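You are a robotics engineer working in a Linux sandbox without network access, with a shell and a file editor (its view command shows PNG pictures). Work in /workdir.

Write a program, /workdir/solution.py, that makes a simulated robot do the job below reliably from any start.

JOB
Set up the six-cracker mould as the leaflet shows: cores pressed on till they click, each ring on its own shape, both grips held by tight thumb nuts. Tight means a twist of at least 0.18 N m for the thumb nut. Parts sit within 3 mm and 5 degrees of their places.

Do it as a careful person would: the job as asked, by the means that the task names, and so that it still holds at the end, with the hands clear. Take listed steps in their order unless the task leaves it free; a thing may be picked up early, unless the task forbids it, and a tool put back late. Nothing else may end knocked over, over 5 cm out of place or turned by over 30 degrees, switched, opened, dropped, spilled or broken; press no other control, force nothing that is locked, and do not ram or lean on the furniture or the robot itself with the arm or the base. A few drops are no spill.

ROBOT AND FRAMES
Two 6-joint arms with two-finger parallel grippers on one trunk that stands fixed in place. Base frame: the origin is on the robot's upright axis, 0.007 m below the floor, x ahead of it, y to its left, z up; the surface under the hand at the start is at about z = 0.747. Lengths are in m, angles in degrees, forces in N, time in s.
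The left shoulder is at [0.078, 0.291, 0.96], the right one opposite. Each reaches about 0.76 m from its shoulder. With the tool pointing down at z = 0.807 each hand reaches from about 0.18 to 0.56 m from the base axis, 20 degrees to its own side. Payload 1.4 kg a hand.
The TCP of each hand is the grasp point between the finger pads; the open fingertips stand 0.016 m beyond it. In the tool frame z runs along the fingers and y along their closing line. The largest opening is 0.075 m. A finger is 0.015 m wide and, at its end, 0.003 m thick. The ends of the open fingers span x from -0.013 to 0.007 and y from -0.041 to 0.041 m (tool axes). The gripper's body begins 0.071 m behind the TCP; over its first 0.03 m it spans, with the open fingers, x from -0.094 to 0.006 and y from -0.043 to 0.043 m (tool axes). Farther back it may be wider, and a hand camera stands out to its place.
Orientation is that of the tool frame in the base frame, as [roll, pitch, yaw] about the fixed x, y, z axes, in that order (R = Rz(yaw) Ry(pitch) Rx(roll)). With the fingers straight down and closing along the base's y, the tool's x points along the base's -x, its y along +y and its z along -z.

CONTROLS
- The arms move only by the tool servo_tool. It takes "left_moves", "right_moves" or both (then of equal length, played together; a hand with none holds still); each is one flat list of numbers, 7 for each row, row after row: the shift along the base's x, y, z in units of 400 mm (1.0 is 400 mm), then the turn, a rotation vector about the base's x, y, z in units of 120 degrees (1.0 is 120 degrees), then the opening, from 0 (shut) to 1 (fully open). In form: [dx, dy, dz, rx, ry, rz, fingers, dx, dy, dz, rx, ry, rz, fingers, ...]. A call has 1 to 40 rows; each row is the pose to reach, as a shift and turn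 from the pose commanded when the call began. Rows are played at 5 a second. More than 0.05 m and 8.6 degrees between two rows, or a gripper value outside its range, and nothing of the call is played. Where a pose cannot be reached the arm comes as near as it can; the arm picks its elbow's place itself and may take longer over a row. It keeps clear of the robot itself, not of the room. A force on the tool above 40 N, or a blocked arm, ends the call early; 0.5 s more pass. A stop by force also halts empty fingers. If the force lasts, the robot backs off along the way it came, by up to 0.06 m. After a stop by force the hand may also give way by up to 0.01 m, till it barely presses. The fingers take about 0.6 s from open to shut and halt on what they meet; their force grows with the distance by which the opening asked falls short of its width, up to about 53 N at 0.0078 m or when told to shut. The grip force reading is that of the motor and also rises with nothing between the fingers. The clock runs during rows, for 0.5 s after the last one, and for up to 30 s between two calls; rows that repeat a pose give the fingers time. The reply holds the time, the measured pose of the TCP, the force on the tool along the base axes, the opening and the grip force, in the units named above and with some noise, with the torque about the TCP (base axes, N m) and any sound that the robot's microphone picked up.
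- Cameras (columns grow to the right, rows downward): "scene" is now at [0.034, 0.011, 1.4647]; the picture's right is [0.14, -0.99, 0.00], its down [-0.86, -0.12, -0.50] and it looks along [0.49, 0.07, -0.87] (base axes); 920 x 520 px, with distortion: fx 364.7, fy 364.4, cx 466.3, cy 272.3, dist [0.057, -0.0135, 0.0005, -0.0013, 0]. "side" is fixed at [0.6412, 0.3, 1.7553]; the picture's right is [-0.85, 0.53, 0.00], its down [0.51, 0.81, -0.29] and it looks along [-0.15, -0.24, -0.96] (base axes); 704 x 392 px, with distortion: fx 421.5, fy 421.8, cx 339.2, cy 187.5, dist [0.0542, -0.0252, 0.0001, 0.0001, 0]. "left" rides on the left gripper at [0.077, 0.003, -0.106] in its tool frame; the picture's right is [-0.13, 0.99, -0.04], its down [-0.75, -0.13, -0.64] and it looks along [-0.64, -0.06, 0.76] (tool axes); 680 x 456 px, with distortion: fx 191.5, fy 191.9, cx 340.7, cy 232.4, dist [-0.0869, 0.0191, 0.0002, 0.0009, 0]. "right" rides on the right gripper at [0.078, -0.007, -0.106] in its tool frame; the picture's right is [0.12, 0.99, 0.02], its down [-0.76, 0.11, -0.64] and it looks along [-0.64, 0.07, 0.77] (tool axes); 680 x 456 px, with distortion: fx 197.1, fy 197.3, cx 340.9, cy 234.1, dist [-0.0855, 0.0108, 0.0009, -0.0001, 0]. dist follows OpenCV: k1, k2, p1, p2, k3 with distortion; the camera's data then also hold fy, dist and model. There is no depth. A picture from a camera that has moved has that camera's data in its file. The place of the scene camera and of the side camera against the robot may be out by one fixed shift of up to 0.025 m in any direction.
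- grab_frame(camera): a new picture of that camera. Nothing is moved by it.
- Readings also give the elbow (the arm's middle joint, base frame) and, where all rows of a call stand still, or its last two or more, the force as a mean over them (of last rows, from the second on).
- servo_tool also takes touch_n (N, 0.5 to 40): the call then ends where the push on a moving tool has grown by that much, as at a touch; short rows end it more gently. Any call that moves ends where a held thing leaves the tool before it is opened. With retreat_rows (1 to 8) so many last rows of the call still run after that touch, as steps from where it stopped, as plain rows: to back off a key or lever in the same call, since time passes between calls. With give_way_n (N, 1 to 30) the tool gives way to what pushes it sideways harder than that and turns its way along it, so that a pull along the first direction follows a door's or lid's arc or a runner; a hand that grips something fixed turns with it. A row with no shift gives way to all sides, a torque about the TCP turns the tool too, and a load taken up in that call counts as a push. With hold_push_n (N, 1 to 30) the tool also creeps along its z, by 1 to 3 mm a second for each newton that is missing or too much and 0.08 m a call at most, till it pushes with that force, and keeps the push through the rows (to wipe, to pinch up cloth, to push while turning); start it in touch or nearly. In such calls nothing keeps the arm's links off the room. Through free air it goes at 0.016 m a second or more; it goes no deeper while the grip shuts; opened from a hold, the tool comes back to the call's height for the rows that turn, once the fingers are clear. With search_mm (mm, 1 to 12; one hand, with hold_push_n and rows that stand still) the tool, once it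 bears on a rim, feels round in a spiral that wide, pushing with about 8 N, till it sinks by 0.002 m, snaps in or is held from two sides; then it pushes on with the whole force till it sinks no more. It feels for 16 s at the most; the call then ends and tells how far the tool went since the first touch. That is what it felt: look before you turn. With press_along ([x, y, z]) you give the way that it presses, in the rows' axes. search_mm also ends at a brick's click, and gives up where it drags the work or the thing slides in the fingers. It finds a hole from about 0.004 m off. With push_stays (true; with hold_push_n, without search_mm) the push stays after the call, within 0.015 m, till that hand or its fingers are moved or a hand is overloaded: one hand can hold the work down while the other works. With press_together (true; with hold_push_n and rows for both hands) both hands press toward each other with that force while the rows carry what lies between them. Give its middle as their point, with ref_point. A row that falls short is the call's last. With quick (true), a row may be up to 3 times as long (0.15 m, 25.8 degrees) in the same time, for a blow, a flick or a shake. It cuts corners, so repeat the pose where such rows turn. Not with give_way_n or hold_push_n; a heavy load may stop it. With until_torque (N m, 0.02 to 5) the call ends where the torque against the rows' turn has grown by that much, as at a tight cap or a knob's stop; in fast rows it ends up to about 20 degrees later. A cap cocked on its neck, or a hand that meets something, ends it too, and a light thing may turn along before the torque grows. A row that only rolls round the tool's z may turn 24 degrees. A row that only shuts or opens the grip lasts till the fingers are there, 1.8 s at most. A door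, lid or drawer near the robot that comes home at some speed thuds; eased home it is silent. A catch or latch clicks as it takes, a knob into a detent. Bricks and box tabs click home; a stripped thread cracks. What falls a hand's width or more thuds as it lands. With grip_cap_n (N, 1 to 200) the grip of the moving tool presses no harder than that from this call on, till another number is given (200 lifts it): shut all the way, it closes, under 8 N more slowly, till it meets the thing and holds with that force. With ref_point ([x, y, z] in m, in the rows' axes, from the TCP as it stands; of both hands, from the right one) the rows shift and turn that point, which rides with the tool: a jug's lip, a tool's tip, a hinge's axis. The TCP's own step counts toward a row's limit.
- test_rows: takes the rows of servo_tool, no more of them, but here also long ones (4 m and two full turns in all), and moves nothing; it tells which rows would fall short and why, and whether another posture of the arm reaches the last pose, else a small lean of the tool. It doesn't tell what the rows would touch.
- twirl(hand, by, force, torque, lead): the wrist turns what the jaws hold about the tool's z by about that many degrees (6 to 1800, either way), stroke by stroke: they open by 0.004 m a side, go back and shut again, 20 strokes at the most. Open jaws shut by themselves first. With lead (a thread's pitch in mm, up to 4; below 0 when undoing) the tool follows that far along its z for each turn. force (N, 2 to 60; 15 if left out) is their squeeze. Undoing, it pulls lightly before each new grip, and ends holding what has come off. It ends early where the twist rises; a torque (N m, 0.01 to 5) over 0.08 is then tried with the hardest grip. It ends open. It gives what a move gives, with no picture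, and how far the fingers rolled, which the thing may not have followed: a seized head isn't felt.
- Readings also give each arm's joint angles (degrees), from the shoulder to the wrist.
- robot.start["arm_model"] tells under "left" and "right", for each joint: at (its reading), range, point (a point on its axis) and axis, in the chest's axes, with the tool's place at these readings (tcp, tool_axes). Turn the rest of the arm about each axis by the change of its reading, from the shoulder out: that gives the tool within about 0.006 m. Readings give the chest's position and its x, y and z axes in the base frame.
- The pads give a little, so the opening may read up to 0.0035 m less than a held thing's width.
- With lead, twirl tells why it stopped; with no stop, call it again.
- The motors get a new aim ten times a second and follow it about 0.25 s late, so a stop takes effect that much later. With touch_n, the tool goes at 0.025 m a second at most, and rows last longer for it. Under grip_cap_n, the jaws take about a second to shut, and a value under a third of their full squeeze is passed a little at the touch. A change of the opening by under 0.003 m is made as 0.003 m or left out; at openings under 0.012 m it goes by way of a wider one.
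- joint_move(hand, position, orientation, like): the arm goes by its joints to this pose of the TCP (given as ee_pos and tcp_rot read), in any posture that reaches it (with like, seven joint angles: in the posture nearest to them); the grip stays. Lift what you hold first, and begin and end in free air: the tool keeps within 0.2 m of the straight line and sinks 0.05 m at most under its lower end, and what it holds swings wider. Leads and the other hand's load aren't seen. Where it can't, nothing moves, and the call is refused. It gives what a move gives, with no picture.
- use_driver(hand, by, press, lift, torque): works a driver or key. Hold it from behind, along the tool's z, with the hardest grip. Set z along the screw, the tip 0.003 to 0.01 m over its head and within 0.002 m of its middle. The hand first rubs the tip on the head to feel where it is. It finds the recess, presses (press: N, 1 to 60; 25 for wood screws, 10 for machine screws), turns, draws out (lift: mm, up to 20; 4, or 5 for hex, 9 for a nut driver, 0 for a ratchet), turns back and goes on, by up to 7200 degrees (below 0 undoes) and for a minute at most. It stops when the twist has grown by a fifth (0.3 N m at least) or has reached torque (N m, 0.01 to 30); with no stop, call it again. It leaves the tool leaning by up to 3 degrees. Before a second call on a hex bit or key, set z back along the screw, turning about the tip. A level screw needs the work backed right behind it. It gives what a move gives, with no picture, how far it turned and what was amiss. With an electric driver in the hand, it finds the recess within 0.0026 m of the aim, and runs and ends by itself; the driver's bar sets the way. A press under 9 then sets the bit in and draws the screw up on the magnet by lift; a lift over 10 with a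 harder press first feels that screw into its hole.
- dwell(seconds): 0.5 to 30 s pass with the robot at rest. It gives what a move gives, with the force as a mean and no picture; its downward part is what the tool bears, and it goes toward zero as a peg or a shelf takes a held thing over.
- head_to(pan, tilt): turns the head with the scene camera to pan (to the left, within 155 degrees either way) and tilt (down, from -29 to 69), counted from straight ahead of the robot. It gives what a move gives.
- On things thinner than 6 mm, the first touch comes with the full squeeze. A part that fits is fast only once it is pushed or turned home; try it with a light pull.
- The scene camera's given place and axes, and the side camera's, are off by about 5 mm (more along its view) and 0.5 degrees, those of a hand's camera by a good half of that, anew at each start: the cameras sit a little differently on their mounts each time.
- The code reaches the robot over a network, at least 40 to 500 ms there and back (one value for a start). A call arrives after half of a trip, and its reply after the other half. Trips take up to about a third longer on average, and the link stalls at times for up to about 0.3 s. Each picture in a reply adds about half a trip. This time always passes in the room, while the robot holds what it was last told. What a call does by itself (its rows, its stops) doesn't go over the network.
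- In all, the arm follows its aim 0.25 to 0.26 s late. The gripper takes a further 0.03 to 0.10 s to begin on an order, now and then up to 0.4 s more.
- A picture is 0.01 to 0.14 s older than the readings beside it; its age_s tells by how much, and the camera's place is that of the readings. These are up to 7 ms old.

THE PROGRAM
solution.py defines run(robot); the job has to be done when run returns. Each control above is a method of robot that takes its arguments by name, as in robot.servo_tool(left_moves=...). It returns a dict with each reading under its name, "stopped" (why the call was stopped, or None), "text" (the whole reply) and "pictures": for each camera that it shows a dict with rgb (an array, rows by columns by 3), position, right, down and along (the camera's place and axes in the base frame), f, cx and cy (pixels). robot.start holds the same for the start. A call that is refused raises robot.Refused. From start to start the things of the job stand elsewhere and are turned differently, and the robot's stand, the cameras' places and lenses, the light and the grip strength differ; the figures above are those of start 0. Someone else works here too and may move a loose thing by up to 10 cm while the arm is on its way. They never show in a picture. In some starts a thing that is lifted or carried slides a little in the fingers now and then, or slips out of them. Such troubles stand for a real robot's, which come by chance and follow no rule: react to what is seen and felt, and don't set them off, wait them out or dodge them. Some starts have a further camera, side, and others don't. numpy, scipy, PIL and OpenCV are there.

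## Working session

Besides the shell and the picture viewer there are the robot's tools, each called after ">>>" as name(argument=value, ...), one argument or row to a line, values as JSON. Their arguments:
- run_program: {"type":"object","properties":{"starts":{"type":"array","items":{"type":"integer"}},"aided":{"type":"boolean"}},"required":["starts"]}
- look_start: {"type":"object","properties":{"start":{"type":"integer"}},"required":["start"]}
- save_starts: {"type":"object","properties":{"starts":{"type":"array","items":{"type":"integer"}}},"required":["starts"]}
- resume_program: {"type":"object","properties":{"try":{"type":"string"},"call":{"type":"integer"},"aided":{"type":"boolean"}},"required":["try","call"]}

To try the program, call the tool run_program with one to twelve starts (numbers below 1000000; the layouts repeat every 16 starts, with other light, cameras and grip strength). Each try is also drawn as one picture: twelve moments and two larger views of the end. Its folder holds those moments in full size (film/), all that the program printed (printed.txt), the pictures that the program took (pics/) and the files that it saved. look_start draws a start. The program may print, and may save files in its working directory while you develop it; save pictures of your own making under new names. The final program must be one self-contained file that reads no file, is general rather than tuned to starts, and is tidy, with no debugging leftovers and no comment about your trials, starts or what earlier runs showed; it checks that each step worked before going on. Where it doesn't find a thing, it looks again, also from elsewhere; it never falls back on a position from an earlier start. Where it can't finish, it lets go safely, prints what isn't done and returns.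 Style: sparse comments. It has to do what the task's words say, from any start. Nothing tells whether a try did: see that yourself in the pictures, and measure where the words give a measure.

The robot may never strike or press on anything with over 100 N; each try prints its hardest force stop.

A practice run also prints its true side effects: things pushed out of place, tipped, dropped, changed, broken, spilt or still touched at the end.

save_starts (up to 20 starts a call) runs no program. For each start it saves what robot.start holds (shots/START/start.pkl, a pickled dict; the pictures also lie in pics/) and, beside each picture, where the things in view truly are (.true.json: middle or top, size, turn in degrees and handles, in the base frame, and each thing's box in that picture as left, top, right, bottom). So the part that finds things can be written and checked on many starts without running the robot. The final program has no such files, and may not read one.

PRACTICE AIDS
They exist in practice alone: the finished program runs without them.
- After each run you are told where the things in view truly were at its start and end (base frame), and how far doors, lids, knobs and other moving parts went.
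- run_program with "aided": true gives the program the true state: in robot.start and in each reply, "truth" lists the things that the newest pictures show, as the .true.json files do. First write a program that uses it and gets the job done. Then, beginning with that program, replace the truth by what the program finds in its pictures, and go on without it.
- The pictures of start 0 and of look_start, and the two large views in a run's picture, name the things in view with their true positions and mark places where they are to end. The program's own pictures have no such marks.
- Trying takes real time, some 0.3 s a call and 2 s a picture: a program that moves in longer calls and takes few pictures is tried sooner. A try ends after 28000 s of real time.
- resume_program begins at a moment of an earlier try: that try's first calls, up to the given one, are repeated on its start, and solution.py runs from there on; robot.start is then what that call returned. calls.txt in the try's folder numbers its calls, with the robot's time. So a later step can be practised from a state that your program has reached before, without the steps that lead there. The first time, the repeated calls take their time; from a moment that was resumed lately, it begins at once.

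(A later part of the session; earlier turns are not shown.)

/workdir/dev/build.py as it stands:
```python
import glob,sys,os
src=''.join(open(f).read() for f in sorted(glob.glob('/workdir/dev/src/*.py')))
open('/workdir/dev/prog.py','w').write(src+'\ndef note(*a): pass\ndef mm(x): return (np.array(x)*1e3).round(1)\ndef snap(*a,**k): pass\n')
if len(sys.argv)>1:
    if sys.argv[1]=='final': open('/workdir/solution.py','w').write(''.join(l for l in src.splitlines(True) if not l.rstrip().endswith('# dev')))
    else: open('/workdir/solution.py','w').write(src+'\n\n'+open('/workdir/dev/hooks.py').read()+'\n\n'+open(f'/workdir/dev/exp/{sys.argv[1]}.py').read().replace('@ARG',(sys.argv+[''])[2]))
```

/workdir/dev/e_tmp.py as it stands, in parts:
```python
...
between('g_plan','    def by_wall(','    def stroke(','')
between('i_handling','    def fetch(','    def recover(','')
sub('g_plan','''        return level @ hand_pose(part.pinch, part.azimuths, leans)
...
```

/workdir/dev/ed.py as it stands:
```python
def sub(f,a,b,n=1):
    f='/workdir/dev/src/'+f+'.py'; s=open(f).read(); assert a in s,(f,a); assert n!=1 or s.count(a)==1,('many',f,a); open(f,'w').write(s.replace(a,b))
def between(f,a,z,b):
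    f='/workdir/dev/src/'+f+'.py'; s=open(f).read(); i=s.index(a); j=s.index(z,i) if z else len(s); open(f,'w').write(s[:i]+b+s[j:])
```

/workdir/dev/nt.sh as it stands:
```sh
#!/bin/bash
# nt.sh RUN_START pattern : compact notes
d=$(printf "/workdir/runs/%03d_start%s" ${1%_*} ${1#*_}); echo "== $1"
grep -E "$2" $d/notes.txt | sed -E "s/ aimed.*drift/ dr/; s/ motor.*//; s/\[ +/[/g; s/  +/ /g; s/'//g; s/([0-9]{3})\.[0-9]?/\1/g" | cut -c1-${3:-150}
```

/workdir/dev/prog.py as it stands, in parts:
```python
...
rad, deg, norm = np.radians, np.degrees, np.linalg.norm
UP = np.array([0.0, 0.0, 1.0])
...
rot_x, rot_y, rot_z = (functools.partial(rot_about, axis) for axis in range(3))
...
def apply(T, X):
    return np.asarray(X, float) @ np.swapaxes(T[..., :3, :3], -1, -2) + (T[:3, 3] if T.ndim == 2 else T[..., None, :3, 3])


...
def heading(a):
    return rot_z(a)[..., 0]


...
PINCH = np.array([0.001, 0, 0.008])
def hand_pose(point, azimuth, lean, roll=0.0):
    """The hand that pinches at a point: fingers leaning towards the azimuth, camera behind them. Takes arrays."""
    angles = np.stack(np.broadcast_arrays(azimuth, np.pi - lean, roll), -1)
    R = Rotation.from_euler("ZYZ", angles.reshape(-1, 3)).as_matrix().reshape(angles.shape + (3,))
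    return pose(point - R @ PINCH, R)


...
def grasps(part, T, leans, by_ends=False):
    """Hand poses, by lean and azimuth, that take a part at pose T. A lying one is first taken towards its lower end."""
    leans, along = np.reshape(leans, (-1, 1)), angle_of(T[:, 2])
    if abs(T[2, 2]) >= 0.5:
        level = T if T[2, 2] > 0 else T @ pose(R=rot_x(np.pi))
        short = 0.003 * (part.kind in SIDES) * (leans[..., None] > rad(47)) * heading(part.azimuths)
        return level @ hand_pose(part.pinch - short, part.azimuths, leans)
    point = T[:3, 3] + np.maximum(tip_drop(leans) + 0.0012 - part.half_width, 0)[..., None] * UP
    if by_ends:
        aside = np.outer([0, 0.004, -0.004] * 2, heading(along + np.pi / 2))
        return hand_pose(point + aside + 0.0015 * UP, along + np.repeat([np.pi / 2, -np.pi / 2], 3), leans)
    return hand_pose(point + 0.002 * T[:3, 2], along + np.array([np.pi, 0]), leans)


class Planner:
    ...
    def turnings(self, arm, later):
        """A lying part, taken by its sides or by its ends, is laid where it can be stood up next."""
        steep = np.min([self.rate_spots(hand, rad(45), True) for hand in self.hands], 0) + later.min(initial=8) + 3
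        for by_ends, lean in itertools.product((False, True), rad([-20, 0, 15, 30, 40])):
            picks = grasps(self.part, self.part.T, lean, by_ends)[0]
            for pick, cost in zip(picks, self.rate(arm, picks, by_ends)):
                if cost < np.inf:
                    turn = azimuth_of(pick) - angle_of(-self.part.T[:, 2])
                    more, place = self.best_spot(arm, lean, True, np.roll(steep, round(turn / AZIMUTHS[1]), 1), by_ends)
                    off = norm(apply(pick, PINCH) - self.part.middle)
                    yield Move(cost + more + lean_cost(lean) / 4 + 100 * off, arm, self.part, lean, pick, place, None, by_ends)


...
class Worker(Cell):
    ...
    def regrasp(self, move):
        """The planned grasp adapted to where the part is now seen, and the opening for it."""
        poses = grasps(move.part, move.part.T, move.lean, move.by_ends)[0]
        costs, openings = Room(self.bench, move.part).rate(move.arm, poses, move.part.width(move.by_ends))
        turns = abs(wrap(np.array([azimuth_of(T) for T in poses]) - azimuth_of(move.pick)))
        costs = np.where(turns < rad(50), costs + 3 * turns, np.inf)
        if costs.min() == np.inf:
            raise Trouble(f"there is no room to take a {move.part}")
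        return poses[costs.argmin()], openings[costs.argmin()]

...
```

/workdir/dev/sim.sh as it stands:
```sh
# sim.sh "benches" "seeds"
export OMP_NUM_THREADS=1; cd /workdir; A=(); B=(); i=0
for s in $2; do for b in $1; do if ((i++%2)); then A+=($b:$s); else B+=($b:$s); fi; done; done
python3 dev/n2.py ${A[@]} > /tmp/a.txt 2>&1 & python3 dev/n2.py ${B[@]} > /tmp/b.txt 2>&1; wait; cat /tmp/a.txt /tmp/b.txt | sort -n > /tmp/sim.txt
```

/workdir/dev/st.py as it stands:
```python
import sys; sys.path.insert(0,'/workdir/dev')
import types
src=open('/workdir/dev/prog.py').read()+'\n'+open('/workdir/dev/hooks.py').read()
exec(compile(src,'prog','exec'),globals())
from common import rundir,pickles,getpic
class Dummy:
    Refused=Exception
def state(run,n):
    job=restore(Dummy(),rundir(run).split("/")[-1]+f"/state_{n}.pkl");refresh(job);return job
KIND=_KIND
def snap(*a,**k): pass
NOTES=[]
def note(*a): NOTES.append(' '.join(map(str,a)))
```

```bash
cd /workdir/dev && python3 - <<'EOF'
from ed import *
sub('g_plan','''        aside = np.outer([0, 0.004, -0.004] * 2, heading(along + np.pi / 2))
        return hand_pose(point + aside + 0.0015 * UP, along + np.repeat([np.pi / 2, -np.pi / 2], 3), leans)
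''','''        off = np.array([(0, 0, 0.0015), (0, 0.004, 0.0015), (0, -0.004, 0.0015), (0, 0, 0.009)] * 2) @ rot_z(-along)
        return hand_pose(point + off, along + np.repeat([np.pi / 2, -np.pi / 2], 4), leans)
''')
sub('i_handling','''        costs = np.where(turns < rad(50), costs + 3 * turns, np.inf)
''','''        off = norm(apply(poses, [PINCH])[:, 0] - move.part.middle, axis=1)
        costs = np.where(turns < rad(50), costs + 3 * turns + 150 * off, np.inf)
''')
sub('g_plan','+ 100 * off,','+ 150 * off,')
EOF
cd .. && python3 dev/build.py full "{'limit':5400,'troubles':5}" && timeout 560 bash dev/sim.sh "164 165 134 167 168 137 106 171 173 174 143 112 177 179" "1 3 4"; cut -c1-160 /tmp/sim.txt | grep -v " ok .s  \| ok ..s  "; grep -c ok /tmp/sim.txt; grep ^167 /tmp/sim.txt
```

```text
134:3 FAIL no part for the near right green ring can be had 7s 4 ce7 c3 c4 ce5 c2 c3 c2
168:4 FAIL no part for the far left green ring can be had 7s 4 ce6 c2 c3 c2 ce5 c2
40
167:1 ok 8s  ce6 c4 c5 slide-55 c2 c2 c2 t15/154 t35/140 slide46
167:3 ok 7s  ce6 c2 c3 ce5 slide-55 c2 c2 t15/154 t35/140 slide46
167:4 ok 7s  c2 c2 c3 c6 slide-55 c2 t15/154 t35/140 slide46
```

```bash
cd /workdir && timeout 200 python3 dev/n2.py 134:3 168:4 v4 2>&1 | cut -c1-200 | tail -12
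```

```text
134:3 FAIL no part for the near right green ring can be had 7s 4 ce7 c3 c4 ce5 c2 c3 c2
MOVE 15 green [683.7 347.1 758.4] tilt 0 cost inf False
TROUBLE 15 no part for the near right green ring can be had ['advance']
MOVE 16 green [683.7 347.1 758.4] tilt 0 cost inf False
TROUBLE 16 no part for the near right green ring can be had ['advance']
168:4 FAIL no part for the far left green ring can be had 7s 4 ce6 c2 c3 c2 ce5 c2
MOVE 15 green [658.7 226.1 769. ] tilt 0 cost inf False
TROUBLE 15 no part for the far left green ring can be had ['advance']
MOVE 16 green [658.7 226.1 769. ] tilt 0 cost inf False
TROUBLE 16 no part for the far left green ring can be had ['advance']
```

View /workdir/dev/t.png

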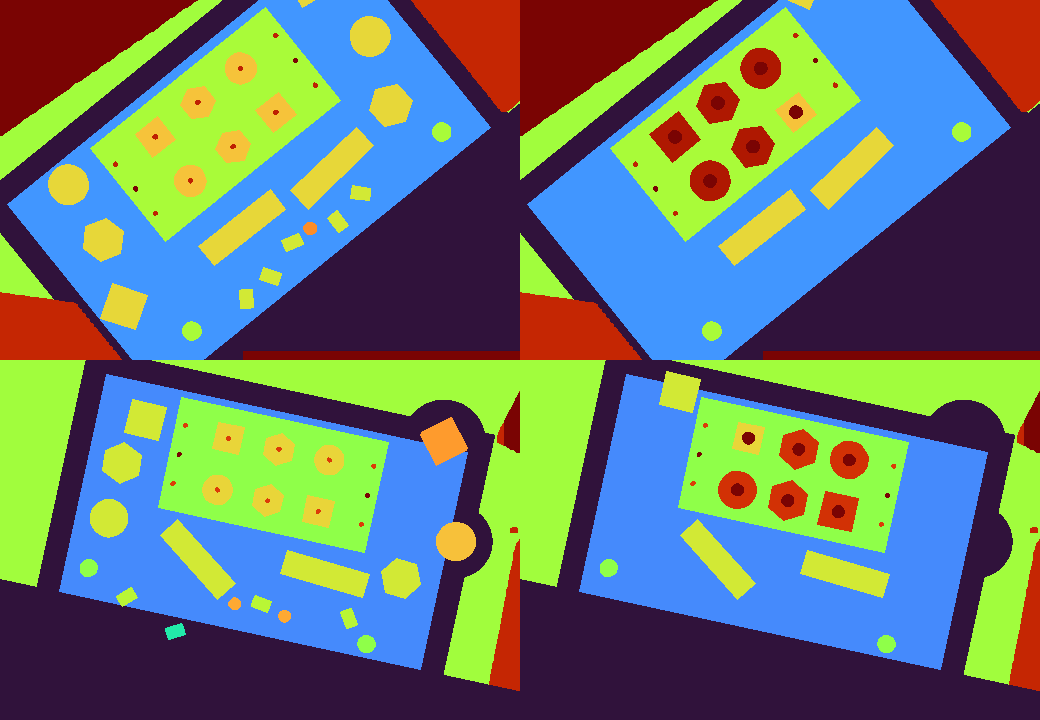

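```bash
cd /workdir && rm -rf dev/src_v7 && cp -r dev/src dev/src_v7
```

```text
(no output)
```

>>> run_program(
  starts=[80,81,82,85,86,87,88,89,91,92,93,95],
  aided=true,
)

```text
start 80: the program ran to its end; ended at 1027 s after 552 calls; force stops 0; side effects: none; picture: runs/037_start80/film.png
truly, at the start (base frame, m): round ring middle [0.702, 0.274, 0.761], turned -53.0 degrees; six-sided ring middle [0.529, 0.263, 0.765], turned -44.0 degrees; square ring middle [0.452, 0.314, 0.765], turned -28.0 degrees; round ring middle [0.447, -0.223, 0.765], turned -37.0 degrees; six-sided ring middle [0.354, -0.178, 0.765], turned 37.0 degrees; square ring middle [0.57, -0.22, 0.765], turned -106.0 degrees; wooden grip middle [0.429, 0.158, 0.765], turned 63.0 degrees; wooden grip middle [0.37, -0.025, 0.765], turned 86.0 degrees; mould core middle [0.393, 0.211, 0.764], turned 46.0 degrees; mould core middle [0.292, 0.14, 0.755], turned -129.0 degrees; mould core middle [0.332, 0.107, 0.768], turned 144.0 degrees; mould core middle [0.322, 0.064, 0.764], turned 60.0 degrees; mould core middle [0.316, -0.01, 0.764], turned 74.0 degrees; mould core middle [0.319, -0.083, 0.764], turned -97.0 degrees; thumb nut middle [0.322, 0.266, 0.754], turned -180.0 degrees; thumb nut middle [0.277, -0.143, 0.763], turned 152.0 degrees
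truly, at the end (base frame, m): round ring middle [0.703, 0.274, 0.761], turned -53.0 degrees; six-sided ring middle [0.529, 0.263, 0.765], turned -44.0 degrees; square ring middle [0.452, 0.314, 0.765], turned -28.0 degrees; round ring middle [0.448, -0.223, 0.765], turned -37.0 degrees; six-sided ring middle [0.354, -0.178, 0.765], turned 37.0 degrees; square ring middle [0.571, -0.22, 0.765], turned -106.0 degrees; wooden grip middle [0.428, 0.164, 0.765], turned 79.0 degrees; wooden grip middle [0.396, -0.035, 0.765], turned 82.0 degrees; mould core middle [0.393, 0.211, 0.764], turned 73.0 degrees; mould core middle [0.588, 0.094, 0.79], turned -27.0 degrees; mould core middle [0.513, 0.11, 0.79], turned 156.0 degrees; mould core middle [0.483, -0.037, 0.79], turned -144.0 degrees; mould core middle [0.355, -0.022, 0.768], turned -115.0 degrees; mould core middle [0.498, 0.037, 0.79], turned 79.0 degrees; thumb nut middle [0.322, 0.266, 0.754], turned -180.0 degrees; thumb nut middle [0.278, -0.143, 0.763], turned 152.0 degrees
Trying again: a core is not where it was seen
Trying again: the hand does not get to a core
Trying again: a core is not where it was seen
Trying again: the hand does not get to a core
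Trying again: the hand does not get to a core
Trying again: the hand does not get to a core
Trying again: the hand does not get to a core
Trying again: the hand does not get to a core
Trying again: the hand does not get to a core
Trying again: the hand does not get to a core
in deliver
    self.take(move)
    ~~~~~~~~~^^^^^^
  File "solution.py", line 1758, in take
    raise Trouble(f"the hand does not get to a {part}")
<run_path>.Trouble: the hand does not get to a core

start 81: the program ran to its end; ended at 1642 s after 832 calls; force stops 0; side effects: none; picture: runs/037_start81/film.png
truly, at the start (base frame, m): round ring middle [0.526, 0.242, 0.753], turned 144.0 degrees; six-sided ring middle [0.602, 0.247, 0.753], turned 103.0 degrees; square ring middle [0.754, -0.163, 0.753], turned -113.0 degrees; round ring middle [0.638, -0.179, 0.753], turned 85.0 degrees; six-sided ring middle [0.547, -0.166, 0.753], turned 167.0 degrees; square ring middle [0.727, 0.33, 0.753], turned -179.0 degrees; wooden grip middle [0.519, 0.129, 0.753], turned 96.0 degrees; wooden grip middle [0.513, -0.037, 0.753], turned -83.0 degrees; mould core middle [0.395, 0.223, 0.752], turned 2.0 degrees; mould core middle [0.412, 0.114, 0.752], turned -27.0 degrees; mould core middle [0.433, 0.028, 0.756], turned -123.0 degrees; mould core middle [0.436, -0.013, 0.752], turned 5.0 degrees; mould core middle [0.45, -0.063, 0.752], turned 12.0 degrees; mould core middle [0.479, -0.143, 0.752], turned -82.0 degrees; thumb nut middle [0.427, 0.263, 0.75], turned -147.0 degrees; thumb nut middle [0.519, -0.226, 0.75], turned -138.0 degrees
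truly, at the end (base frame, m): round ring middle [0.6, 0.118, 0.768], turned 156.0 degrees; six-sided ring middle [0.685, 0.053, 0.768], turned 97.0 degrees; square ring middle [0.618, -0.031, 0.768], turned -83.0 degrees; round ring middle [0.694, -0.022, 0.768], turned 113.0 degrees; six-sided ring middle [0.609, 0.044, 0.768], turned -143.0 degrees; square ring middle [0.676, 0.128, 0.768], turned -173.0 degrees; wooden grip middle [0.664, -0.092, 0.768], turned 7.0 degrees; wooden grip middle [0.63, 0.189, 0.768], turned 6.0 degrees; mould core middle [0.609, 0.044, 0.778], turned 70.0 degrees; mould core middle [0.618, -0.031, 0.778], turned -178.0 degrees; mould core middle [0.686, 0.053, 0.778], turned -94.0 degrees; mould core middle [0.677, 0.128, 0.778], turned 154.0 degrees; mould core middle [0.6, 0.118, 0.778], turned 176.0 degrees; mould core middle [0.695, -0.022, 0.778], turned 103.0 degrees; thumb nut middle [0.631, 0.188, 0.785], turned 130.0 degrees; thumb nut middle [0.664, -0.092, 0.785], turned 134.0 degrees

start 82: the program ran to its end; ended at 1558 s after 798 calls; force stops 0; side effects: none; picture: runs/037_start82/film.png
truly, at the start (base frame, m): round ring middle [0.391, 0.653, 0.756], turned 146.0 degrees; six-sided ring middle [0.308, 0.602, 0.756], turned 85.0 degrees; square ring middle [0.206, 0.571, 0.756], turned 160.0 degrees; round ring middle [0.611, 0.198, 0.756], turned -159.0 degrees; six-sided ring middle [0.503, 0.168, 0.756], turned -169.0 degrees; square ring middle [0.69, 0.289, 0.756], turned -59.0 degrees; wooden grip middle [0.324, 0.396, 0.756], turned 127.0 degrees; wooden grip middle [0.412, 0.259, 0.756], turned 133.0 degrees; mould core middle [0.204, 0.385, 0.755], turned -61.0 degrees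; mould core middle [0.247, 0.347, 0.755], turned 6.0 degrees; mould core middle [0.306, 0.316, 0.755], turned 67.0 degrees; mould core middle [0.312, 0.291, 0.759], turned -175.0 degrees; mould core middle [0.338, 0.25, 0.755], turned 17.0 degrees; mould core middle [0.369, 0.208, 0.755], turned 121.0 degrees; thumb nut middle [0.167, 0.471, 0.753], turned 28.0 degrees; thumb nut middle [0.463, 0.092, 0.753], turned -82.0 degrees
truly, at the end (base frame, m): round ring middle [0.561, 0.393, 0.773], turned 102.0 degrees; six-sided ring middle [0.511, 0.457, 0.773], turned 68.0 degrees; square ring middle [0.461, 0.522, 0.773], turned -142.0 degrees; round ring middle [0.394, 0.47, 0.773], turned -115.0 degrees; six-sided ring middle [0.445, 0.406, 0.773], turned -112.0 degrees; square ring middle [0.495, 0.341, 0.773], turned -52.0 degrees; wooden grip middle [0.384, 0.552, 0.773], turned -142.0 degrees; wooden grip middle [0.572, 0.31, 0.773], turned -142.0 degrees; mould core middle [0.461, 0.522, 0.783], turned -90.0 degrees; mould core middle [0.512, 0.457, 0.783], turned -107.0 degrees; mould core middle [0.445, 0.406, 0.783], turned -59.0 degrees; mould core middle [0.562, 0.393, 0.783], turned -128.0 degrees; mould core middle [0.495, 0.341, 0.783], turned -151.0 degrees; mould core middle [0.395, 0.471, 0.783], turned -83.0 degrees; thumb nut middle [0.384, 0.553, 0.791], turned 7.0 degrees; thumb nut middle [0.573, 0.31, 0.791], turned 6.0 degrees
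Trying again: a core is not where it was seen

start 85: the program ran to its end; ended at 1433 s after 1044 calls; force stops 0; side effects: gm nut0 is still touched; picture: runs/037_start85/film.png
truly, at the start (base frame, m): round ring middle [0.749, 0.285, 0.761], turned 88.0 degrees; six-sided ring middle [0.627, 0.28, 0.761], turned 144.0 degrees; square ring middle [0.534, 0.274, 0.761], turned 117.0 degrees; round ring middle [0.654, -0.209, 0.761], turned 178.0 degrees; six-sided ring middle [0.559, -0.214, 0.761], turned 175.0 degrees; square ring middle [0.758, -0.208, 0.761], turned 137.0 degrees; wooden grip middle [0.537, 0.156, 0.761], turned -121.0 degrees; wooden grip middle [0.537, -0.034, 0.761], turned 89.0 degrees; mould core middle [0.461, 0.25, 0.76], turned 13.0 degrees; mould core middle [0.447, 0.185, 0.76], turned -25.0 degrees; mould core middle [0.452, 0.1, 0.764], turned 116.0 degrees; mould core middle [0.447, 0.033, 0.764], turned -163.0 degrees; mould core middle [0.458, -0.01, 0.76], turned -20.0 degrees; mould core middle [0.478, -0.064, 0.76], turned -78.0 degrees; thumb nut middle [0.435, 0.29, 0.759], turned 170.0 degrees; thumb nut middle [0.493, -0.108, 0.759], turned -33.0 degrees
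truly, at the end (base frame, m): round ring middle [0.524, 0.132, 0.778], turned 61.0 degrees; six-sided ring middle [0.605, 0.054, 0.778], turned 150.0 degrees; square ring middle [0.604, 0.133, 0.778], turned 90.0 degrees; round ring middle [0.604, -0.024, 0.778], turned -166.0 degrees; six-sided ring middle [0.523, 0.054, 0.778], turned -150.0 degrees; square ring middle [0.524, -0.025, 0.778], turned 90.0 degrees; wooden grip middle [0.564, -0.093, 0.778], turned -180.0 degrees; wooden grip middle [0.563, 0.201, 0.778], turned 180.0 degrees; mould core middle [0.605, -0.024, 0.788], turned -116.0 degrees; mould core middle [0.604, 0.133, 0.788], turned 78.0 degrees; mould core middle [0.524, 0.054, 0.788], turned 113.0 degrees; mould core middle [0.524, 0.133, 0.788], turned -126.0 degrees; mould core middle [0.524, -0.024, 0.788], turned 109.0 degrees; mould core middle [0.604, 0.055, 0.788], turned -133.0 degrees; thumb nut middle [0.552, 0.205, 0.812], turned 166.0 degrees; thumb nut middle [0.541, 0.204, 0.795], turned -16.0 degrees
Trying again: a core is not where it was seen
Trying again: the left nut has left its place
Trying again: the left nut does not go on
Trying again: the left nut does not go on
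Trying again: a nut is not where it was seen
Trying again: the left nut does not go on
ution.py", line 1898, in put_in
    home = self.insert(move)
  File "solution.py", line 1845, in insert
    raise Trouble(f"the {seat} does not go on")
<run_path>.Trouble: the left nut does not go on

start 86: the program ran to its end; ended at 1547 s after 881 calls; force stops 0; side effects: none; picture: runs/037_start86/film.png
truly, at the start (base frame, m): round ring middle [0.696, 0.31, 0.76], turned -23.0 degrees; six-sided ring middle [0.636, -0.218, 0.76], turned -76.0 degrees; square ring middle [0.463, 0.271, 0.76], turned -60.0 degrees; round ring middle [0.583, 0.294, 0.76], turned -171.0 degrees; six-sided ring middle [0.513, -0.242, 0.76], turned -154.0 degrees; square ring middle [0.721, -0.154, 0.76], turned -98.0 degrees; wooden grip middle [0.488, 0.125, 0.76], turned -113.0 degrees; wooden grip middle [0.502, -0.054, 0.76], turned 114.0 degrees; mould core middle [0.381, 0.198, 0.759], turned 108.0 degrees; mould core middle [0.385, 0.132, 0.759], turned 9.0 degrees; mould core middle [0.413, 0.08, 0.763], turned -142.0 degrees; mould core middle [0.428, -0.01, 0.763], turned 91.0 degrees; mould core middle [0.447, -0.06, 0.763], turned -136.0 degrees; mould core middle [0.446, -0.114, 0.763], turned 116.0 degrees; thumb nut middle [0.378, 0.283, 0.758], turned 103.0 degrees; thumb nut middle [0.442, -0.204, 0.758], turned 163.0 degrees
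truly, at the end (base frame, m): round ring middle [0.665, -0.022, 0.776], turned -52.0 degrees; six-sided ring middle [0.657, 0.052, 0.776], turned -84.0 degrees; square ring middle [0.649, 0.128, 0.776], turned -84.0 degrees; round ring middle [0.572, 0.12, 0.776], turned 151.0 degrees; six-sided ring middle [0.58, 0.044, 0.776], turned -84.0 degrees; square ring middle [0.588, -0.03, 0.776], turned -84.0 degrees; wooden grip middle [0.633, -0.092, 0.776], turned -174.0 degrees; wooden grip middle [0.604, 0.19, 0.776], turned -174.0 degrees; mould core middle [0.664, -0.022, 0.785], turned -115.0 degrees; mould core middle [0.588, -0.03, 0.785], turned 177.0 degrees; mould core middle [0.572, 0.12, 0.785], turned -114.0 degrees; mould core middle [0.649, 0.128, 0.785], turned 115.0 degrees; mould core middle [0.657, 0.053, 0.785], turned -100.0 degrees; mould core middle [0.58, 0.045, 0.785], turned 157.0 degrees; thumb nut middle [0.633, -0.091, 0.792], turned 6.0 degrees; thumb nut middle [0.604, 0.189, 0.792], turned 55.0 degrees
Trying again: the left nut has left its place
Trying again: the left nut has left its place
Trying again: the left nut has left its place

start 87: the program ran to its end; ended at 1388 s after 818 calls; force stops 0; side effects: none; picture: runs/037_start87/film.png
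truly, at the start (base frame, m): round ring middle [0.685, 0.311, 0.755], turned -26.0 degrees; six-sided ring middle [0.583, 0.3, 0.755], turned 72.0 degrees; square ring middle [0.588, -0.198, 0.755], turned -132.0 degrees; round ring middle [0.451, 0.269, 0.755], turned -106.0 degrees; six-sided ring middle [0.492, -0.261, 0.755], turned -145.0 degrees; square ring middle [0.746, -0.21, 0.755], turned 14.0 degrees; wooden grip middle [0.459, 0.098, 0.755], turned 102.0 degrees; wooden grip middle [0.489, -0.046, 0.755], turned 79.0 degrees; mould core middle [0.366, 0.205, 0.754], turned -39.0 degrees; mould core middle [0.425, 0.112, 0.754], turned 34.0 degrees; mould core middle [0.404, 0.038, 0.758], turned -7.0 degrees; mould core middle [0.424, -0.02, 0.758], turned 28.0 degrees; mould core middle [0.421, -0.077, 0.758], turned -166.0 degrees; mould core middle [0.421, -0.11, 0.758], turned -89.0 degrees; thumb nut middle [0.37, 0.286, 0.752], turned 60.0 degrees; thumb nut middle [0.436, -0.198, 0.752], turned 114.0 degrees
truly, at the end (base frame, m): round ring middle [0.604, -0.041, 0.771], turned -55.0 degrees; six-sided ring middle [0.596, 0.038, 0.771], turned 36.0 degrees; square ring middle [0.523, -0.049, 0.771], turned -174.0 degrees; round ring middle [0.507, 0.108, 0.771], turned -123.0 degrees; six-sided ring middle [0.515, 0.029, 0.771], turned -84.0 degrees; square ring middle [0.588, 0.117, 0.771], turned 96.0 degrees; wooden grip middle [0.54, 0.181, 0.771], turned -174.0 degrees; wooden grip middle [0.571, -0.114, 0.771], turned 6.0 degrees; mould core middle [0.596, 0.038, 0.781], turned -178.0 degrees; mould core middle [0.604, -0.041, 0.781], turned 168.0 degrees; mould core middle [0.524, -0.049, 0.781], turned -21.0 degrees; mould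 core middle [0.588, 0.116, 0.781], turned 63.0 degrees; mould core middle [0.516, 0.03, 0.781], turned -139.0 degrees; mould core middle [0.507, 0.108, 0.781], turned -41.0 degrees; thumb nut middle [0.541, 0.181, 0.788], turned 129.0 degrees; thumb nut middle [0.583, -0.116, 0.791], turned -165.0 degrees
Trying again: the right nut has left its place
Trying again: the right nut has left its place
Trying again: stopped in row 5 (right hand): the held thing left the tool; the commanded pose is now the measured one
Trying again: the fingers did not close on a nut
Trying again: the fingers did not close on a nut
ver
    self.take(move)
    ~~~~~~~~~^^^^^^
  File "solution.py", line 1761, in take
    raise Trouble(f"the fingers did not close on a {part}")
<run_path>.Trouble: the fingers did not close on a nut

start 88: the program ran to its end; ended at 1634 s after 921 calls; force stops 0; side effects: none; picture: runs/037_start88/film.png
truly, at the start (base frame, m): round ring middle [0.728, 0.065, 0.763], turned -46.0 degrees; six-sided ring middle [0.63, -0.36, 0.763], turned -85.0 degrees; square ring middle [0.581, 0.121, 0.763], turned 152.0 degrees; round ring middle [0.508, -0.363, 0.763], turned 65.0 degrees; six-sided ring middle [0.653, 0.072, 0.763], turned 95.0 degrees; square ring middle [0.694, -0.394, 0.763], turned 58.0 degrees; wooden grip middle [0.515, -0.062, 0.763], turned 98.0 degrees; wooden grip middle [0.514, -0.244, 0.763], turned 91.0 degrees; mould core middle [0.421, -0.003, 0.753], turned -99.0 degrees; mould core middle [0.405, -0.082, 0.753], turned 113.0 degrees; mould core middle [0.435, -0.131, 0.762], turned 28.0 degrees; mould core middle [0.478, -0.139, 0.766], turned 131.0 degrees; mould core middle [0.481, -0.26, 0.762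], turned 22.0 degrees; mould core middle [0.45, -0.307, 0.762], turned 28.0 degrees; thumb nut middle [0.427, 0.056, 0.754], turned -147.0 degrees; thumb nut middle [0.44, -0.378, 0.761], turned -8.0 degrees
truly, at the end (base frame, m): round ring middle [0.605, -0.068, 0.779], turned -72.0 degrees; six-sided ring middle [0.599, -0.144, 0.779], turned -34.0 degrees; square ring middle [0.594, -0.219, 0.779], turned 86.0 degrees; round ring middle [0.671, -0.225, 0.778], turned 70.0 degrees; six-sided ring middle [0.677, -0.15, 0.778], turned 26.0 degrees; square ring middle [0.682, -0.075, 0.778], turned 86.0 degrees; wooden grip middle [0.648, -0.005, 0.778], turned 176.0 degrees; wooden grip middle [0.628, -0.288, 0.778], turned -4.0 degrees; mould core middle [0.677, -0.15, 0.788], turned 51.0 degrees; mould core middle [0.671, -0.225, 0.788], turned 151.0 degrees; mould core middle [0.605, -0.069, 0.788], turned -128.0 degrees; mould core middle [0.594, -0.219, 0.788], turned 116.0 degrees; mould core middle [0.6, -0.144, 0.788], turned 14.0 degrees; mould core middle [0.683, -0.074, 0.788], turned 161.0 degrees; thumb nut middle [0.649, -0.006, 0.795], turned -85.0 degrees; thumb nut middle [0.628, -0.288, 0.795], turned 90.0 degrees

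start 89: the program ran to its end; ended at 1734 s after 834 calls; force stops 0; side effects: none; picture: runs/037_start89/film.png
truly, at the start (base frame, m): round ring middle [0.679, 0.222, 0.752], turned -143.0 degrees; six-sided ring middle [0.606, 0.209, 0.752], turned -127.0 degrees; square ring middle [0.487, 0.237, 0.752], turned 57.0 degrees; round ring middle [0.557, -0.271, 0.752], turned 48.0 degrees; six-sided ring middle [0.483, -0.234, 0.752], turned -98.0 degrees; square ring middle [0.677, -0.283, 0.752], turned 77.0 degrees; wooden grip middle [0.466, 0.083, 0.752], turned 97.0 degrees; wooden grip middle [0.465, -0.09, 0.752], turned 72.0 degrees; mould core middle [0.416, 0.155, 0.751], turned -12.0 degrees; mould core middle [0.369, 0.125, 0.751], turned 96.0 degrees; mould core middle [0.387, 0.025, 0.751], turned -17.0 degrees; mould core middle [0.389, -0.017, 0.755], turned 151.0 degrees; mould core middle [0.385, -0.093, 0.755], turned 63.0 degrees; mould core middle [0.391, -0.135, 0.751], turned -53.0 degrees; thumb nut middle [0.432, 0.254, 0.749], turned -15.0 degrees; thumb nut middle [0.397, -0.178, 0.749], turned -105.0 degrees
truly, at the end (base frame, m): round ring middle [0.5, 0.07, 0.769], turned -176.0 degrees; six-sided ring middle [0.582, -0.017, 0.769], turned -93.0 degrees; square ring middle [0.585, 0.066, 0.769], turned 87.0 degrees; round ring middle [0.578, -0.099, 0.769], turned 74.0 degrees; six-sided ring middle [0.497, -0.013, 0.769], turned -33.0 degrees; square ring middle [0.493, -0.096, 0.769], turned 87.0 degrees; wooden grip middle [0.532, -0.17, 0.769], turned -3.0 degrees; wooden grip middle [0.546, 0.14, 0.769], turned 177.0 degrees; mould core middle [0.582, -0.017, 0.779], turned -113.0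 degrees; mould core middle [0.494, -0.096, 0.779], turned 127.0 degrees; mould core middle [0.501, 0.07, 0.779], turned 142.0 degrees; mould core middle [0.586, 0.066, 0.779], turned -161.0 degrees; mould core middle [0.578, -0.099, 0.779], turned 2.0 degrees; mould core middle [0.497, -0.013, 0.779], turned -140.0 degrees; thumb nut middle [0.536, -0.136, 0.773], turned 67.0 degrees; thumb nut middle [0.547, 0.14, 0.787], turned 17.0 degrees
Trying again: stopped in row 6 (right hand): the held thing left the tool; the commanded pose is now the measured one
Trying again: the right nut has left its place
Trying again: the right nut has left its place
Trying again: a nut is not where it was seen
Trying again: no part for the right nut can be had
ion(*arguments)
    ~~~~~~^^^^^^^^^^^^
  File "solution.py", line 2098, in advance
    raise Trouble(f"no part for the {seats[0]} can be had")
<run_path>.Trouble: no part for the right nut can be had

start 91: the program ran to its end; ended at 1598 s after 785 calls; force stops 0; side effects: none; picture: runs/037_start91/film.png
truly, at the start (base frame, m): round ring middle [0.67, 0.436, 0.758], turned 39.0 degrees; six-sided ring middle [0.553, 0.4, 0.761], turned 18.0 degrees; square ring middle [0.56, -0.07, 0.761], turned -64.0 degrees; round ring middle [0.462, 0.37, 0.761], turned 54.0 degrees; six-sided ring middle [0.656, -0.127, 0.761], turned 76.0 degrees; square ring middle [0.713, -0.043, 0.761], turned -109.0 degrees; wooden grip middle [0.485, 0.209, 0.761], turned 114.0 degrees; wooden grip middle [0.501, 0.045, 0.761], turned 107.0 degrees; mould core middle [0.412, 0.297, 0.76], turned -37.0 degrees; mould core middle [0.401, 0.176, 0.764], turned 92.0 degrees; mould core middle [0.42, 0.139,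 0.764], turned -136.0 degrees; mould core middle [0.44, 0.082, 0.764], turned -105.0 degrees; mould core middle [0.459, 0.043, 0.76], turned -57.0 degrees; mould core middle [0.447, -0.014, 0.764], turned 179.0 degrees; thumb nut middle [0.375, 0.332, 0.759], turned 171.0 degrees; thumb nut middle [0.476, -0.131, 0.759], turned -161.0 degrees
truly, at the end (base frame, m): round ring middle [0.655, 0.076, 0.777], turned -21.0 degrees; six-sided ring middle [0.563, 0.13, 0.777], turned -16.0 degrees; square ring middle [0.62, 0.221, 0.777], turned 13.0 degrees; round ring middle [0.546, 0.203, 0.777], turned 31.0 degrees; six-sided ring middle [0.638, 0.148, 0.777], turned 103.0 degrees; square ring middle [0.581, 0.057, 0.777], turned -76.0 degrees; wooden grip middle [0.568, 0.275, 0.777], turned -167.0 degrees; wooden grip middle [0.633, 0.003, 0.777], turned 14.0 degrees; mould core middle [0.564, 0.13, 0.786], turned 178.0 degrees; mould core middle [0.546, 0.203, 0.786], turned 126.0 degrees; mould core middle [0.638, 0.148, 0.786], turned -115.0 degrees; mould core middle [0.621, 0.22, 0.786], turned -78.0 degrees; mould core middle [0.655, 0.075, 0.786], turned -16.0 degrees; mould core middle [0.581, 0.058, 0.786], turned -158.0 degrees; thumb nut middle [0.568, 0.275, 0.793], turned 161.0 degrees; thumb nut middle [0.633, 0.003, 0.793], turned -150.0 degrees

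start 92: the program ran to its end; ended at 1592 s after 869 calls; force stops 0; side effects: none; picture: runs/037_start92/film.png
truly, at the start (base frame, m): round ring middle [0.708, 0.083, 0.756], turned -98.0 degrees; six-sided ring middle [0.572, -0.369, 0.756], turned -144.0 degrees; square ring middle [0.569, 0.152, 0.756], turned 148.0 degrees; round ring middle [0.675, -0.392, 0.756], turned 128.0 degrees; six-sided ring middle [0.43, -0.356, 0.756], turned 10.0 degrees; square ring middle [0.614, 0.12, 0.756], turned -31.0 degrees; wooden grip middle [0.519, -0.021, 0.756], turned -83.0 degrees; wooden grip middle [0.469, -0.183, 0.756], turned 67.0 degrees; mould core middle [0.377, 0.045, 0.746], turned 152.0 degrees; mould core middle [0.379, -0.014, 0.746], turned 3.0 degrees; mould core middle [0.424, -0.066, 0.759], turned -28.0 degrees; mould core middle [0.417, -0.138, 0.759], turned -104.0 degrees; mould core middle [0.402, -0.166, 0.759], turned -141.0 degrees; mould core middle [0.396, -0.221, 0.755], turned 52.0 degrees; thumb nut middle [0.431, 0.139, 0.753], turned -105.0 degrees; thumb nut middle [0.39, -0.321, 0.753], turned 75.0 degrees
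truly, at the end (base frame, m): round ring middle [0.633, -0.203, 0.771], turned -87.0 degrees; six-sided ring middle [0.643, -0.129, 0.771], turned -158.0 degrees; square ring middle [0.654, -0.056, 0.771], turned 172.0 degrees; round ring middle [0.579, -0.045, 0.771], turned 167.0 degrees; six-sided ring middle [0.568, -0.119, 0.771], turned 82.0 degrees; square ring middle [0.558, -0.192, 0.771], turned -98.0 degrees; wooden grip middle [0.626, 0.013, 0.771], turned -8.0 degrees; wooden grip middle [0.586, -0.261, 0.771], turned -8.0 degrees; mould core middle [0.644, -0.129, 0.781], turned 94.0 degrees; mould core middle [0.654, -0.056, 0.781], turned 142.0 degrees; mould core middle [0.569, -0.118, 0.781], turned -41.0 degrees; mould core middle [0.558, -0.192, 0.781], turned -113.0 degrees; mould core middle [0.579, -0.045, 0.781], turned -111.0 degrees; mould core middle [0.633, -0.202, 0.781], turned 119.0 degrees; thumb nut middle [0.626, 0.013, 0.788], turned -19.0 degrees; thumb nut middle [0.586, -0.261, 0.788], turned 154.0 degrees

start 93: the program ran to its end; ended at 946 s after 623 calls; force stops 0; side effects: none; picture: runs/037_start93/film.png
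truly, at the start (base frame, m): round ring middle [0.697, -0.031, 0.762], turned -116.0 degrees; six-sided ring middle [0.565, -0.003, 0.765], turned -139.0 degrees; square ring middle [0.509, -0.493, 0.765], turned 164.0 degrees; round ring middle [0.45, -0.021, 0.765], turned 164.0 degrees; six-sided ring middle [0.407, -0.451, 0.765], turned 161.0 degrees; square ring middle [0.613, -0.535, 0.765], turned -32.0 degrees; wooden grip middle [0.438, -0.173, 0.765], turned -88.0 degrees; wooden grip middle [0.415, -0.333, 0.765], turned 86.0 degrees; mould core middle [0.372, -0.127, 0.764], turned -30.0 degrees; mould core middle [0.3, -0.17, 0.755], turned 177.0 degrees; mould core middle [0.352, -0.249, 0.769], turned -17.0 degrees; mould core middle [0.36, -0.292, 0.764], turned -12.0 degrees; mould core middle [0.328, -0.315, 0.769], turned -10.0 degrees; mould core middle [0.325, -0.427, 0.764], turned -46.0 degrees; thumb nut middle [0.374, -0.044, 0.763], turned 67.0 degrees; thumb nut middle [0.34, -0.454, 0.763], turned -7.0 degrees
truly, at the end (base frame, m): round ring middle [0.531, -0.343, 0.782], turned 176.0 degrees; six-sided ring middle [0.457, -0.254, 0.782], turned -157.0 degrees; square ring middle [0.448, -0.335, 0.782], turned 174.0 degrees; round ring middle [0.465, -0.174, 0.782], turned 152.0 degrees; six-sided ring middle [0.539, -0.263, 0.782], turned -156.0 degrees; square ring middle [0.548, -0.182, 0.782], turned -6.0 degrees; wooden grip middle [0.384, -0.165, 0.765], turned -89.0 degrees; wooden grip middle [0.36, -0.325, 0.765], turned 85.0 degrees; mould core middle [0.548, -0.182, 0.793], turned 94.0 degrees; mould core middle [0.457, -0.254, 0.793], turned 41.0 degrees; mould core middle [0.532, -0.344, 0.793], turned -32.0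 degrees; mould core middle [0.54, -0.263, 0.793], turned -116.0 degrees; mould core middle [0.449, -0.335, 0.793], turned -16.0 degrees; mould core middle [0.466, -0.173, 0.793], turned 139.0 degrees; thumb nut middle [0.321, -0.036, 0.763], turned 66.0 degrees; thumb nut middle [0.284, -0.446, 0.763], turned -8.0 degrees
Trying again: the far right yellow ring has left its place
Trying again: a yellow ring is not where it was seen
Trying again: no part for the far right yellow ring can be had
Trying again: no part for the far right yellow ring can be had
Trying again: no part for the far right yellow ring can be had
ts)
    ~~~~~~^^^^^^^^^^^^
  File "solution.py", line 2098, in advance
    raise Trouble(f"no part for the {seats[0]} can be had")
<run_path>.Trouble: no part for the far right yellow ring can be had

start 95: the program ran to its end; ended at 1570 s after 895 calls; force stops 0; side effects: none; picture: runs/037_start95/film.png
truly, at the start (base frame, m): round ring middle [0.635, 0.226, 0.767], turned -86.0 degrees; six-sided ring middle [0.768, 0.288, 0.767], turned 142.0 degrees; square ring middle [0.522, 0.234, 0.767], turned 96.0 degrees; round ring middle [0.664, -0.234, 0.767], turned 177.0 degrees; six-sided ring middle [0.562, -0.261, 0.767], turned 77.0 degrees; square ring middle [0.762, -0.219, 0.767], turned -95.0 degrees; wooden grip middle [0.55, 0.079, 0.767], turned -71.0 degrees; wooden grip middle [0.534, -0.113, 0.767], turned 129.0 degrees; mould core middle [0.425, 0.168, 0.766], turned -15.0 degrees; mould core middle [0.431, 0.122, 0.766], turned -177.0 degrees; mould core middle [0.461, 0.06, 0.766], turned 12.0 degrees; mould core middle [0.467, -0.023, 0.766], turned 52.0 degrees; mould core middle [0.455, -0.076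, 0.766], turned -162.0 degrees; mould core middle [0.47, -0.115, 0.766], turned -97.0 degrees; thumb nut middle [0.442, 0.251, 0.764], turned 112.0 degrees; thumb nut middle [0.451, -0.251, 0.764], turned -161.0 degrees
truly, at the end (base frame, m): round ring middle [0.615, 0.078, 0.783], turned -100.0 degrees; six-sided ring middle [0.697, 0.001, 0.783], turned 152.0 degrees; square ring middle [0.695, 0.08, 0.783], turned 91.0 degrees; round ring middle [0.699, -0.077, 0.783], turned 179.0 degrees; six-sided ring middle [0.617, -0.001, 0.783], turned 151.0 degrees; square ring middle [0.618, -0.08, 0.783], turned -88.0 degrees; wooden grip middle [0.66, -0.147, 0.783], turned -179.0 degrees; wooden grip middle [0.653, 0.147, 0.783], turned -179.0 degrees; mould core middle [0.617, -0.001, 0.793], turned 163.0 degrees; mould core middle [0.615, 0.077, 0.793], turned -121.0 degrees; mould core middle [0.697, 0.001, 0.793], turned -85.0 degrees; mould core middle [0.696, 0.079, 0.793], turned -50.0 degrees; mould core middle [0.619, -0.079, 0.793], turned 105.0 degrees; mould core middle [0.699, -0.077, 0.793], turned 105.0 degrees; thumb nut middle [0.654, 0.147, 0.8], turned -23.0 degrees; thumb nut middle [0.661, -0.147, 0.8], turned 120.0 degrees
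```

```bash
cd /workdir; for s in 81 82 86 88 91 92 95; do bash dev/nt.sh 37_$s '^k |gone|drawn at end|twists' 130 | sed -E 's/\[\[.*//; s/twists.* ([0-9.]+ [0-9.]+ ?)\] ([-0-9.]+).*/tw \1 idle \2/' | tr '\n' ' '; echo; done
```

```text
== 37_81 k 0.970 draw 0.125 board [187 283] strip 17.0  gone [-125 -14.1 -5.6]   tw 0.37 0.38 idle 0.08  tw 0.31 0.39 idle 0.08  gone [95. 10.4 0.2]  drawn at end 9.9 
== 37_82 k 1.050 draw 0.000 board [182 318] strip 19.0  tw 0.28 0.37 idle 0.07500000000000001  tw 0.26 0.34 idle 0.08 drawn at end -0.1 
== 37_86 k 0.966 draw 0.110 board [177 305 ] strip 27.0  gone [-108 -11.6 -4.4]   tw 0.32 0.34 idle 0.06  tw 0.27 0.4  idle 0.08  gone [73.5 8.6 -3. ]   gone [84.3 9.7 -2.6]  drawn at end 23.0 
== 37_88 k 0.973 draw 0.135 board [166 302] strip 39.0  gone [-135 8.5 -4.9]   tw 0.27 0.3  idle 0.06  tw 0.31 0.35 idle 0.08  gone [107 -6.5 -1.6]  drawn at end 12.0 
== 37_91 k 0.957 draw 0.125 board [159 288 ] strip 43.0  gone [-124 -29.3 -6.3]   tw 0.33 0.45 idle 0.08  tw 0.29 0.37 idle 0.07  gone [89.5 20.9 -0.6]  drawn at end 11.0 
== 37_92 k 0.952 draw 0.115 board [166 285] strip 39.0  gone [-113 14.6 -3.6]   tw 0.29 0.28 idle 0.07  tw 0.27 0.32 idle 0.06  gone [84.7 -11.8 -1. ]  drawn at end 11.3 
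== 37_95 k 1.007 draw 0.135 board [184 317] strip 19.0  gone [-134 -3. -5.4]   tw 0.35 0.38 idle 0.07  tw 0.3 0.4  idle 0.055  gone [87.4 0.4 -0.1]   gone [102 1.2 0.7]  drawn at end 7.6 
```

```bash
cd /workdir && for s in 85 87 89; do d=runs/037_start$s; n=$(grep -n "STATE.*6 6 2 0" $d/notes.txt | head -1 | cut -d: -f1); echo == $s; tail -n +$n $d/notes.txt | grep -E "MOVE|TROUBLE|held|peck|confirm|tighten" | sed -E "s/ aimed.*//; s/\[ +/[/g; s/  +/ /g; s/'//g; s/([0-9]{3})\.[0-9]?/\1/g" | cut -c1-110 | head -24; done
```

```text
== 85
MOVE 593 nut [366 -118 760] tilt 0 cost 0.0 (left, 20, -47, left nut, [564, 199, 811], -14, 20)
 held [0.3 -0.1 1.4] [0. -1.3 0. ] merit 0.62 gap -1.4
 held [0. 0. -0.7] [-0. 0. 0.] merit 0.52 gap -1.4
 held [0. 0. -0.9] [-0. 0.7 0. ] merit 0.67 gap -1.4
 peck 610 nut [-0.5 -0.5 2. ]
 confirm 614 left nut [-0.2 -0.2 -1.6] tilt 0.3 merit 0.10
TROUBLE 614 the left nut has left its place [advance, <genexpr>, deliver, put_in, confirm]
MOVE 619 nut [436 77.1 760] tilt 0 cost 0.0 (left, 20, -23, left nut, [564, 199, 811], -14, 20)
 held [1.1 0. 0.5] [-0. -0.1 0. ] merit 0.49 gap -1.5
 held [0.1 0. 0.5] [-0. 0. -0.] merit 0.25 gap -1.5
 held [0.1 -0. 0.7] [0. 0.1 0. ] merit 0.17 gap -1.5
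 peck 633 nut [7.1 -1.4 9.5]
 held [0. -0. -0.5] [-0. 0.8 -0. ] merit 0.21 gap -1.5
 peck 637 nut [-1.5 -1.6 6.1]
 held [0. -0. -0.3] [-0. 0.7 -0. ] merit 0.26 gap -1.5
 peck 641 nut [-0.4 0.9 6.2]
 held [0. -0. -0.2] [-0. 0.9 -0. ] merit 0.31 gap -1.5
 peck 645 nut [0.5 1.9 6.3]
 held [0. -0. -0.3] [-0. 1. -0.] merit 0.28 gap -1.5
 peck 649 nut [-0.6 0.3 6.2]
 held [0. -0. -0.3] [-0. 0.9 -0. ] merit 0.24 gap -1.5
 peck 653 nut [0.3 -1.2 6.2]
 held [0. -0. -0.3] [-0. 0.9 -0. ] merit 0.20 gap -1.5
 peck 657 nut [-1.3 -1.1 6.2]
== 87
MOVE 513 nut [310 289 752] tilt 0 cost 0.3 (left, 10, -19, left nut, [541, 187, 804], -9, 10)
 held [-0.2 0. 0.3] [-0. -0.7 0. ] merit 0.82 gap -1.7
 held [-0.3 0.1 -1.2] [-0. -0.7 0. ] merit 0.69 gap -1.7
 held [0.2 0.1 1.8] [-0. -0.4 0. ] merit 0.46 gap -1.7
 peck 527 nut [-1.1 -0.3 5.8]
 held [0.2 0.1 1.6] [-0. -0.3 0. ] merit 0.52 gap -1.7
 peck 531 nut [-0.5 -0.1 2.3]
 confirm 535 left nut [0.3 -0.1 3.6] tilt 0.4 merit 0.69
tighten left nut left 15.0 [63. -91.]
 confirm 639 left nut [-0.2 0.1 -2.9] tilt 0.1 merit 0.61
MOVE 642 nut [368 -198 752] tilt 0 cost 0.1 (right, 20, 16, right nut, [568, -109, 804], 20, 20)
 held [-0.2 0. 0.7] [-0. -1.3 -0. ] merit 0.69 gap -1.3
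 held [0. 0. 0.] [0. -0.2 -0. ] merit 0.63 gap -1.3
 held [0. 0. -0.1] [-0. 0.3 0. ] merit 0.65 gap -1.3
 peck 663 nut [0.7 -0.1 3.2]
 confirm 667 right nut [0.1 -0.2 0.5] tilt 0.1 merit 0.05
TROUBLE 667 the right nut has left its place [advance, <genexpr>, deliver, put_in, confirm]
MOVE 672 nut [570 -108 793] tilt 0 cost 0.3 (right, 30, 20, right nut, [568, -110, 804], 35, 29)
 held [0.7 -0. 1.5] [0. -1.6 -0. ] merit 0.29 gap -1.3
 held [-0.1 -0. -1.6] [0. -0.4 -0. ] merit 0.28 gap -1.3
 held [-0.1 0. -1.2] [-0. -0.5 0. ] merit 0.32 gap -1.3
 peck 686 nut [1.5 11.6 10.7]
 held [-0.1 -0. -0.9] [0. -0.7 0. ] merit 0.17 gap -1.3
 peck 690 nut [-3.5 -2.4 5.6]
== 89
MOVE 580 nut [303 -180 751] tilt 0 cost 0.0 (left, 20, -61, left nut, [546, 137, 804], -17, 20)
 held [1.9 0. 1.3] [0. -0.1 0. ] merit 0.46 gap -1.5
 held [0.1 0. 0.3] [-0. -0.1 0. ] merit 0.36 gap -1.5
 held [0.1 0. 0. ] [-0. 0.2 0. ] merit 0.40 gap -1.5
 peck 594 nut [-1.1 -0.1 4.5]
 held [0.1 -0. 0. ] [-0. 0.3 -0. ] merit 0.37 gap -1.5
 peck 598 nut [-0.3 1.9 6.2]
 held [0.1 -0. 0.1] [0. 0.7 -0. ] merit 0.25 gap -1.5
 peck 602 nut [0.5 -0.4 1.8]
 confirm 606 left nut [0.2 -0.1 3.6] tilt 0.7 merit 0.54
tighten left nut left 20.0 [59. -95.]
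 confirm 717 left nut [-0.1 0.1 -2.8] tilt 0.2 merit 0.48
MOVE 720 nut [353 256 751] tilt 0 cost 1.1 (right, 35, 66, right nut, [529, -173, 803], 12, 35)
 held [-0.4 0. -0.3] [0. -0.7 -0. ] merit 0.30 gap -1.5
TROUBLE 733 stopped in row 6 (right hand): the held thing left the tool; the commanded pose is now the measure
MOVE 739 nut [419 186 751] tilt 0 cost 0.3 (right, 35, 59, right nut, [529, -173, 803], 12, 35)
 held [-0.1 0. -0.2] [-0. 0.3 0. ] merit 0.74 gap -0.7
 held [-0.1 0. -1.4] [-0. 0.4 -0. ] merit 0.36 gap -1.1
 held [-0. 0. -1.4] [-0. 1.3 0. ] merit 0.31 gap -1.1
 peck 756 nut [-1.6 -0.8 1.6]
 confirm 760 right nut [-0. 0. -0.] tilt 0.1 merit 0.08
TROUBLE 760 the right nut has left its place [advance, <genexpr>, deliver, put_in, confirm]
MOVE 765 nut [533 -172 794] tilt 0 cost 0.2 (right, 20, -2, right nut, [531, -173, 804], 42, 20)
 held [0.1 0. 0.2] [0. -0.3 -0. ] merit 0.41 gap 0.5
```

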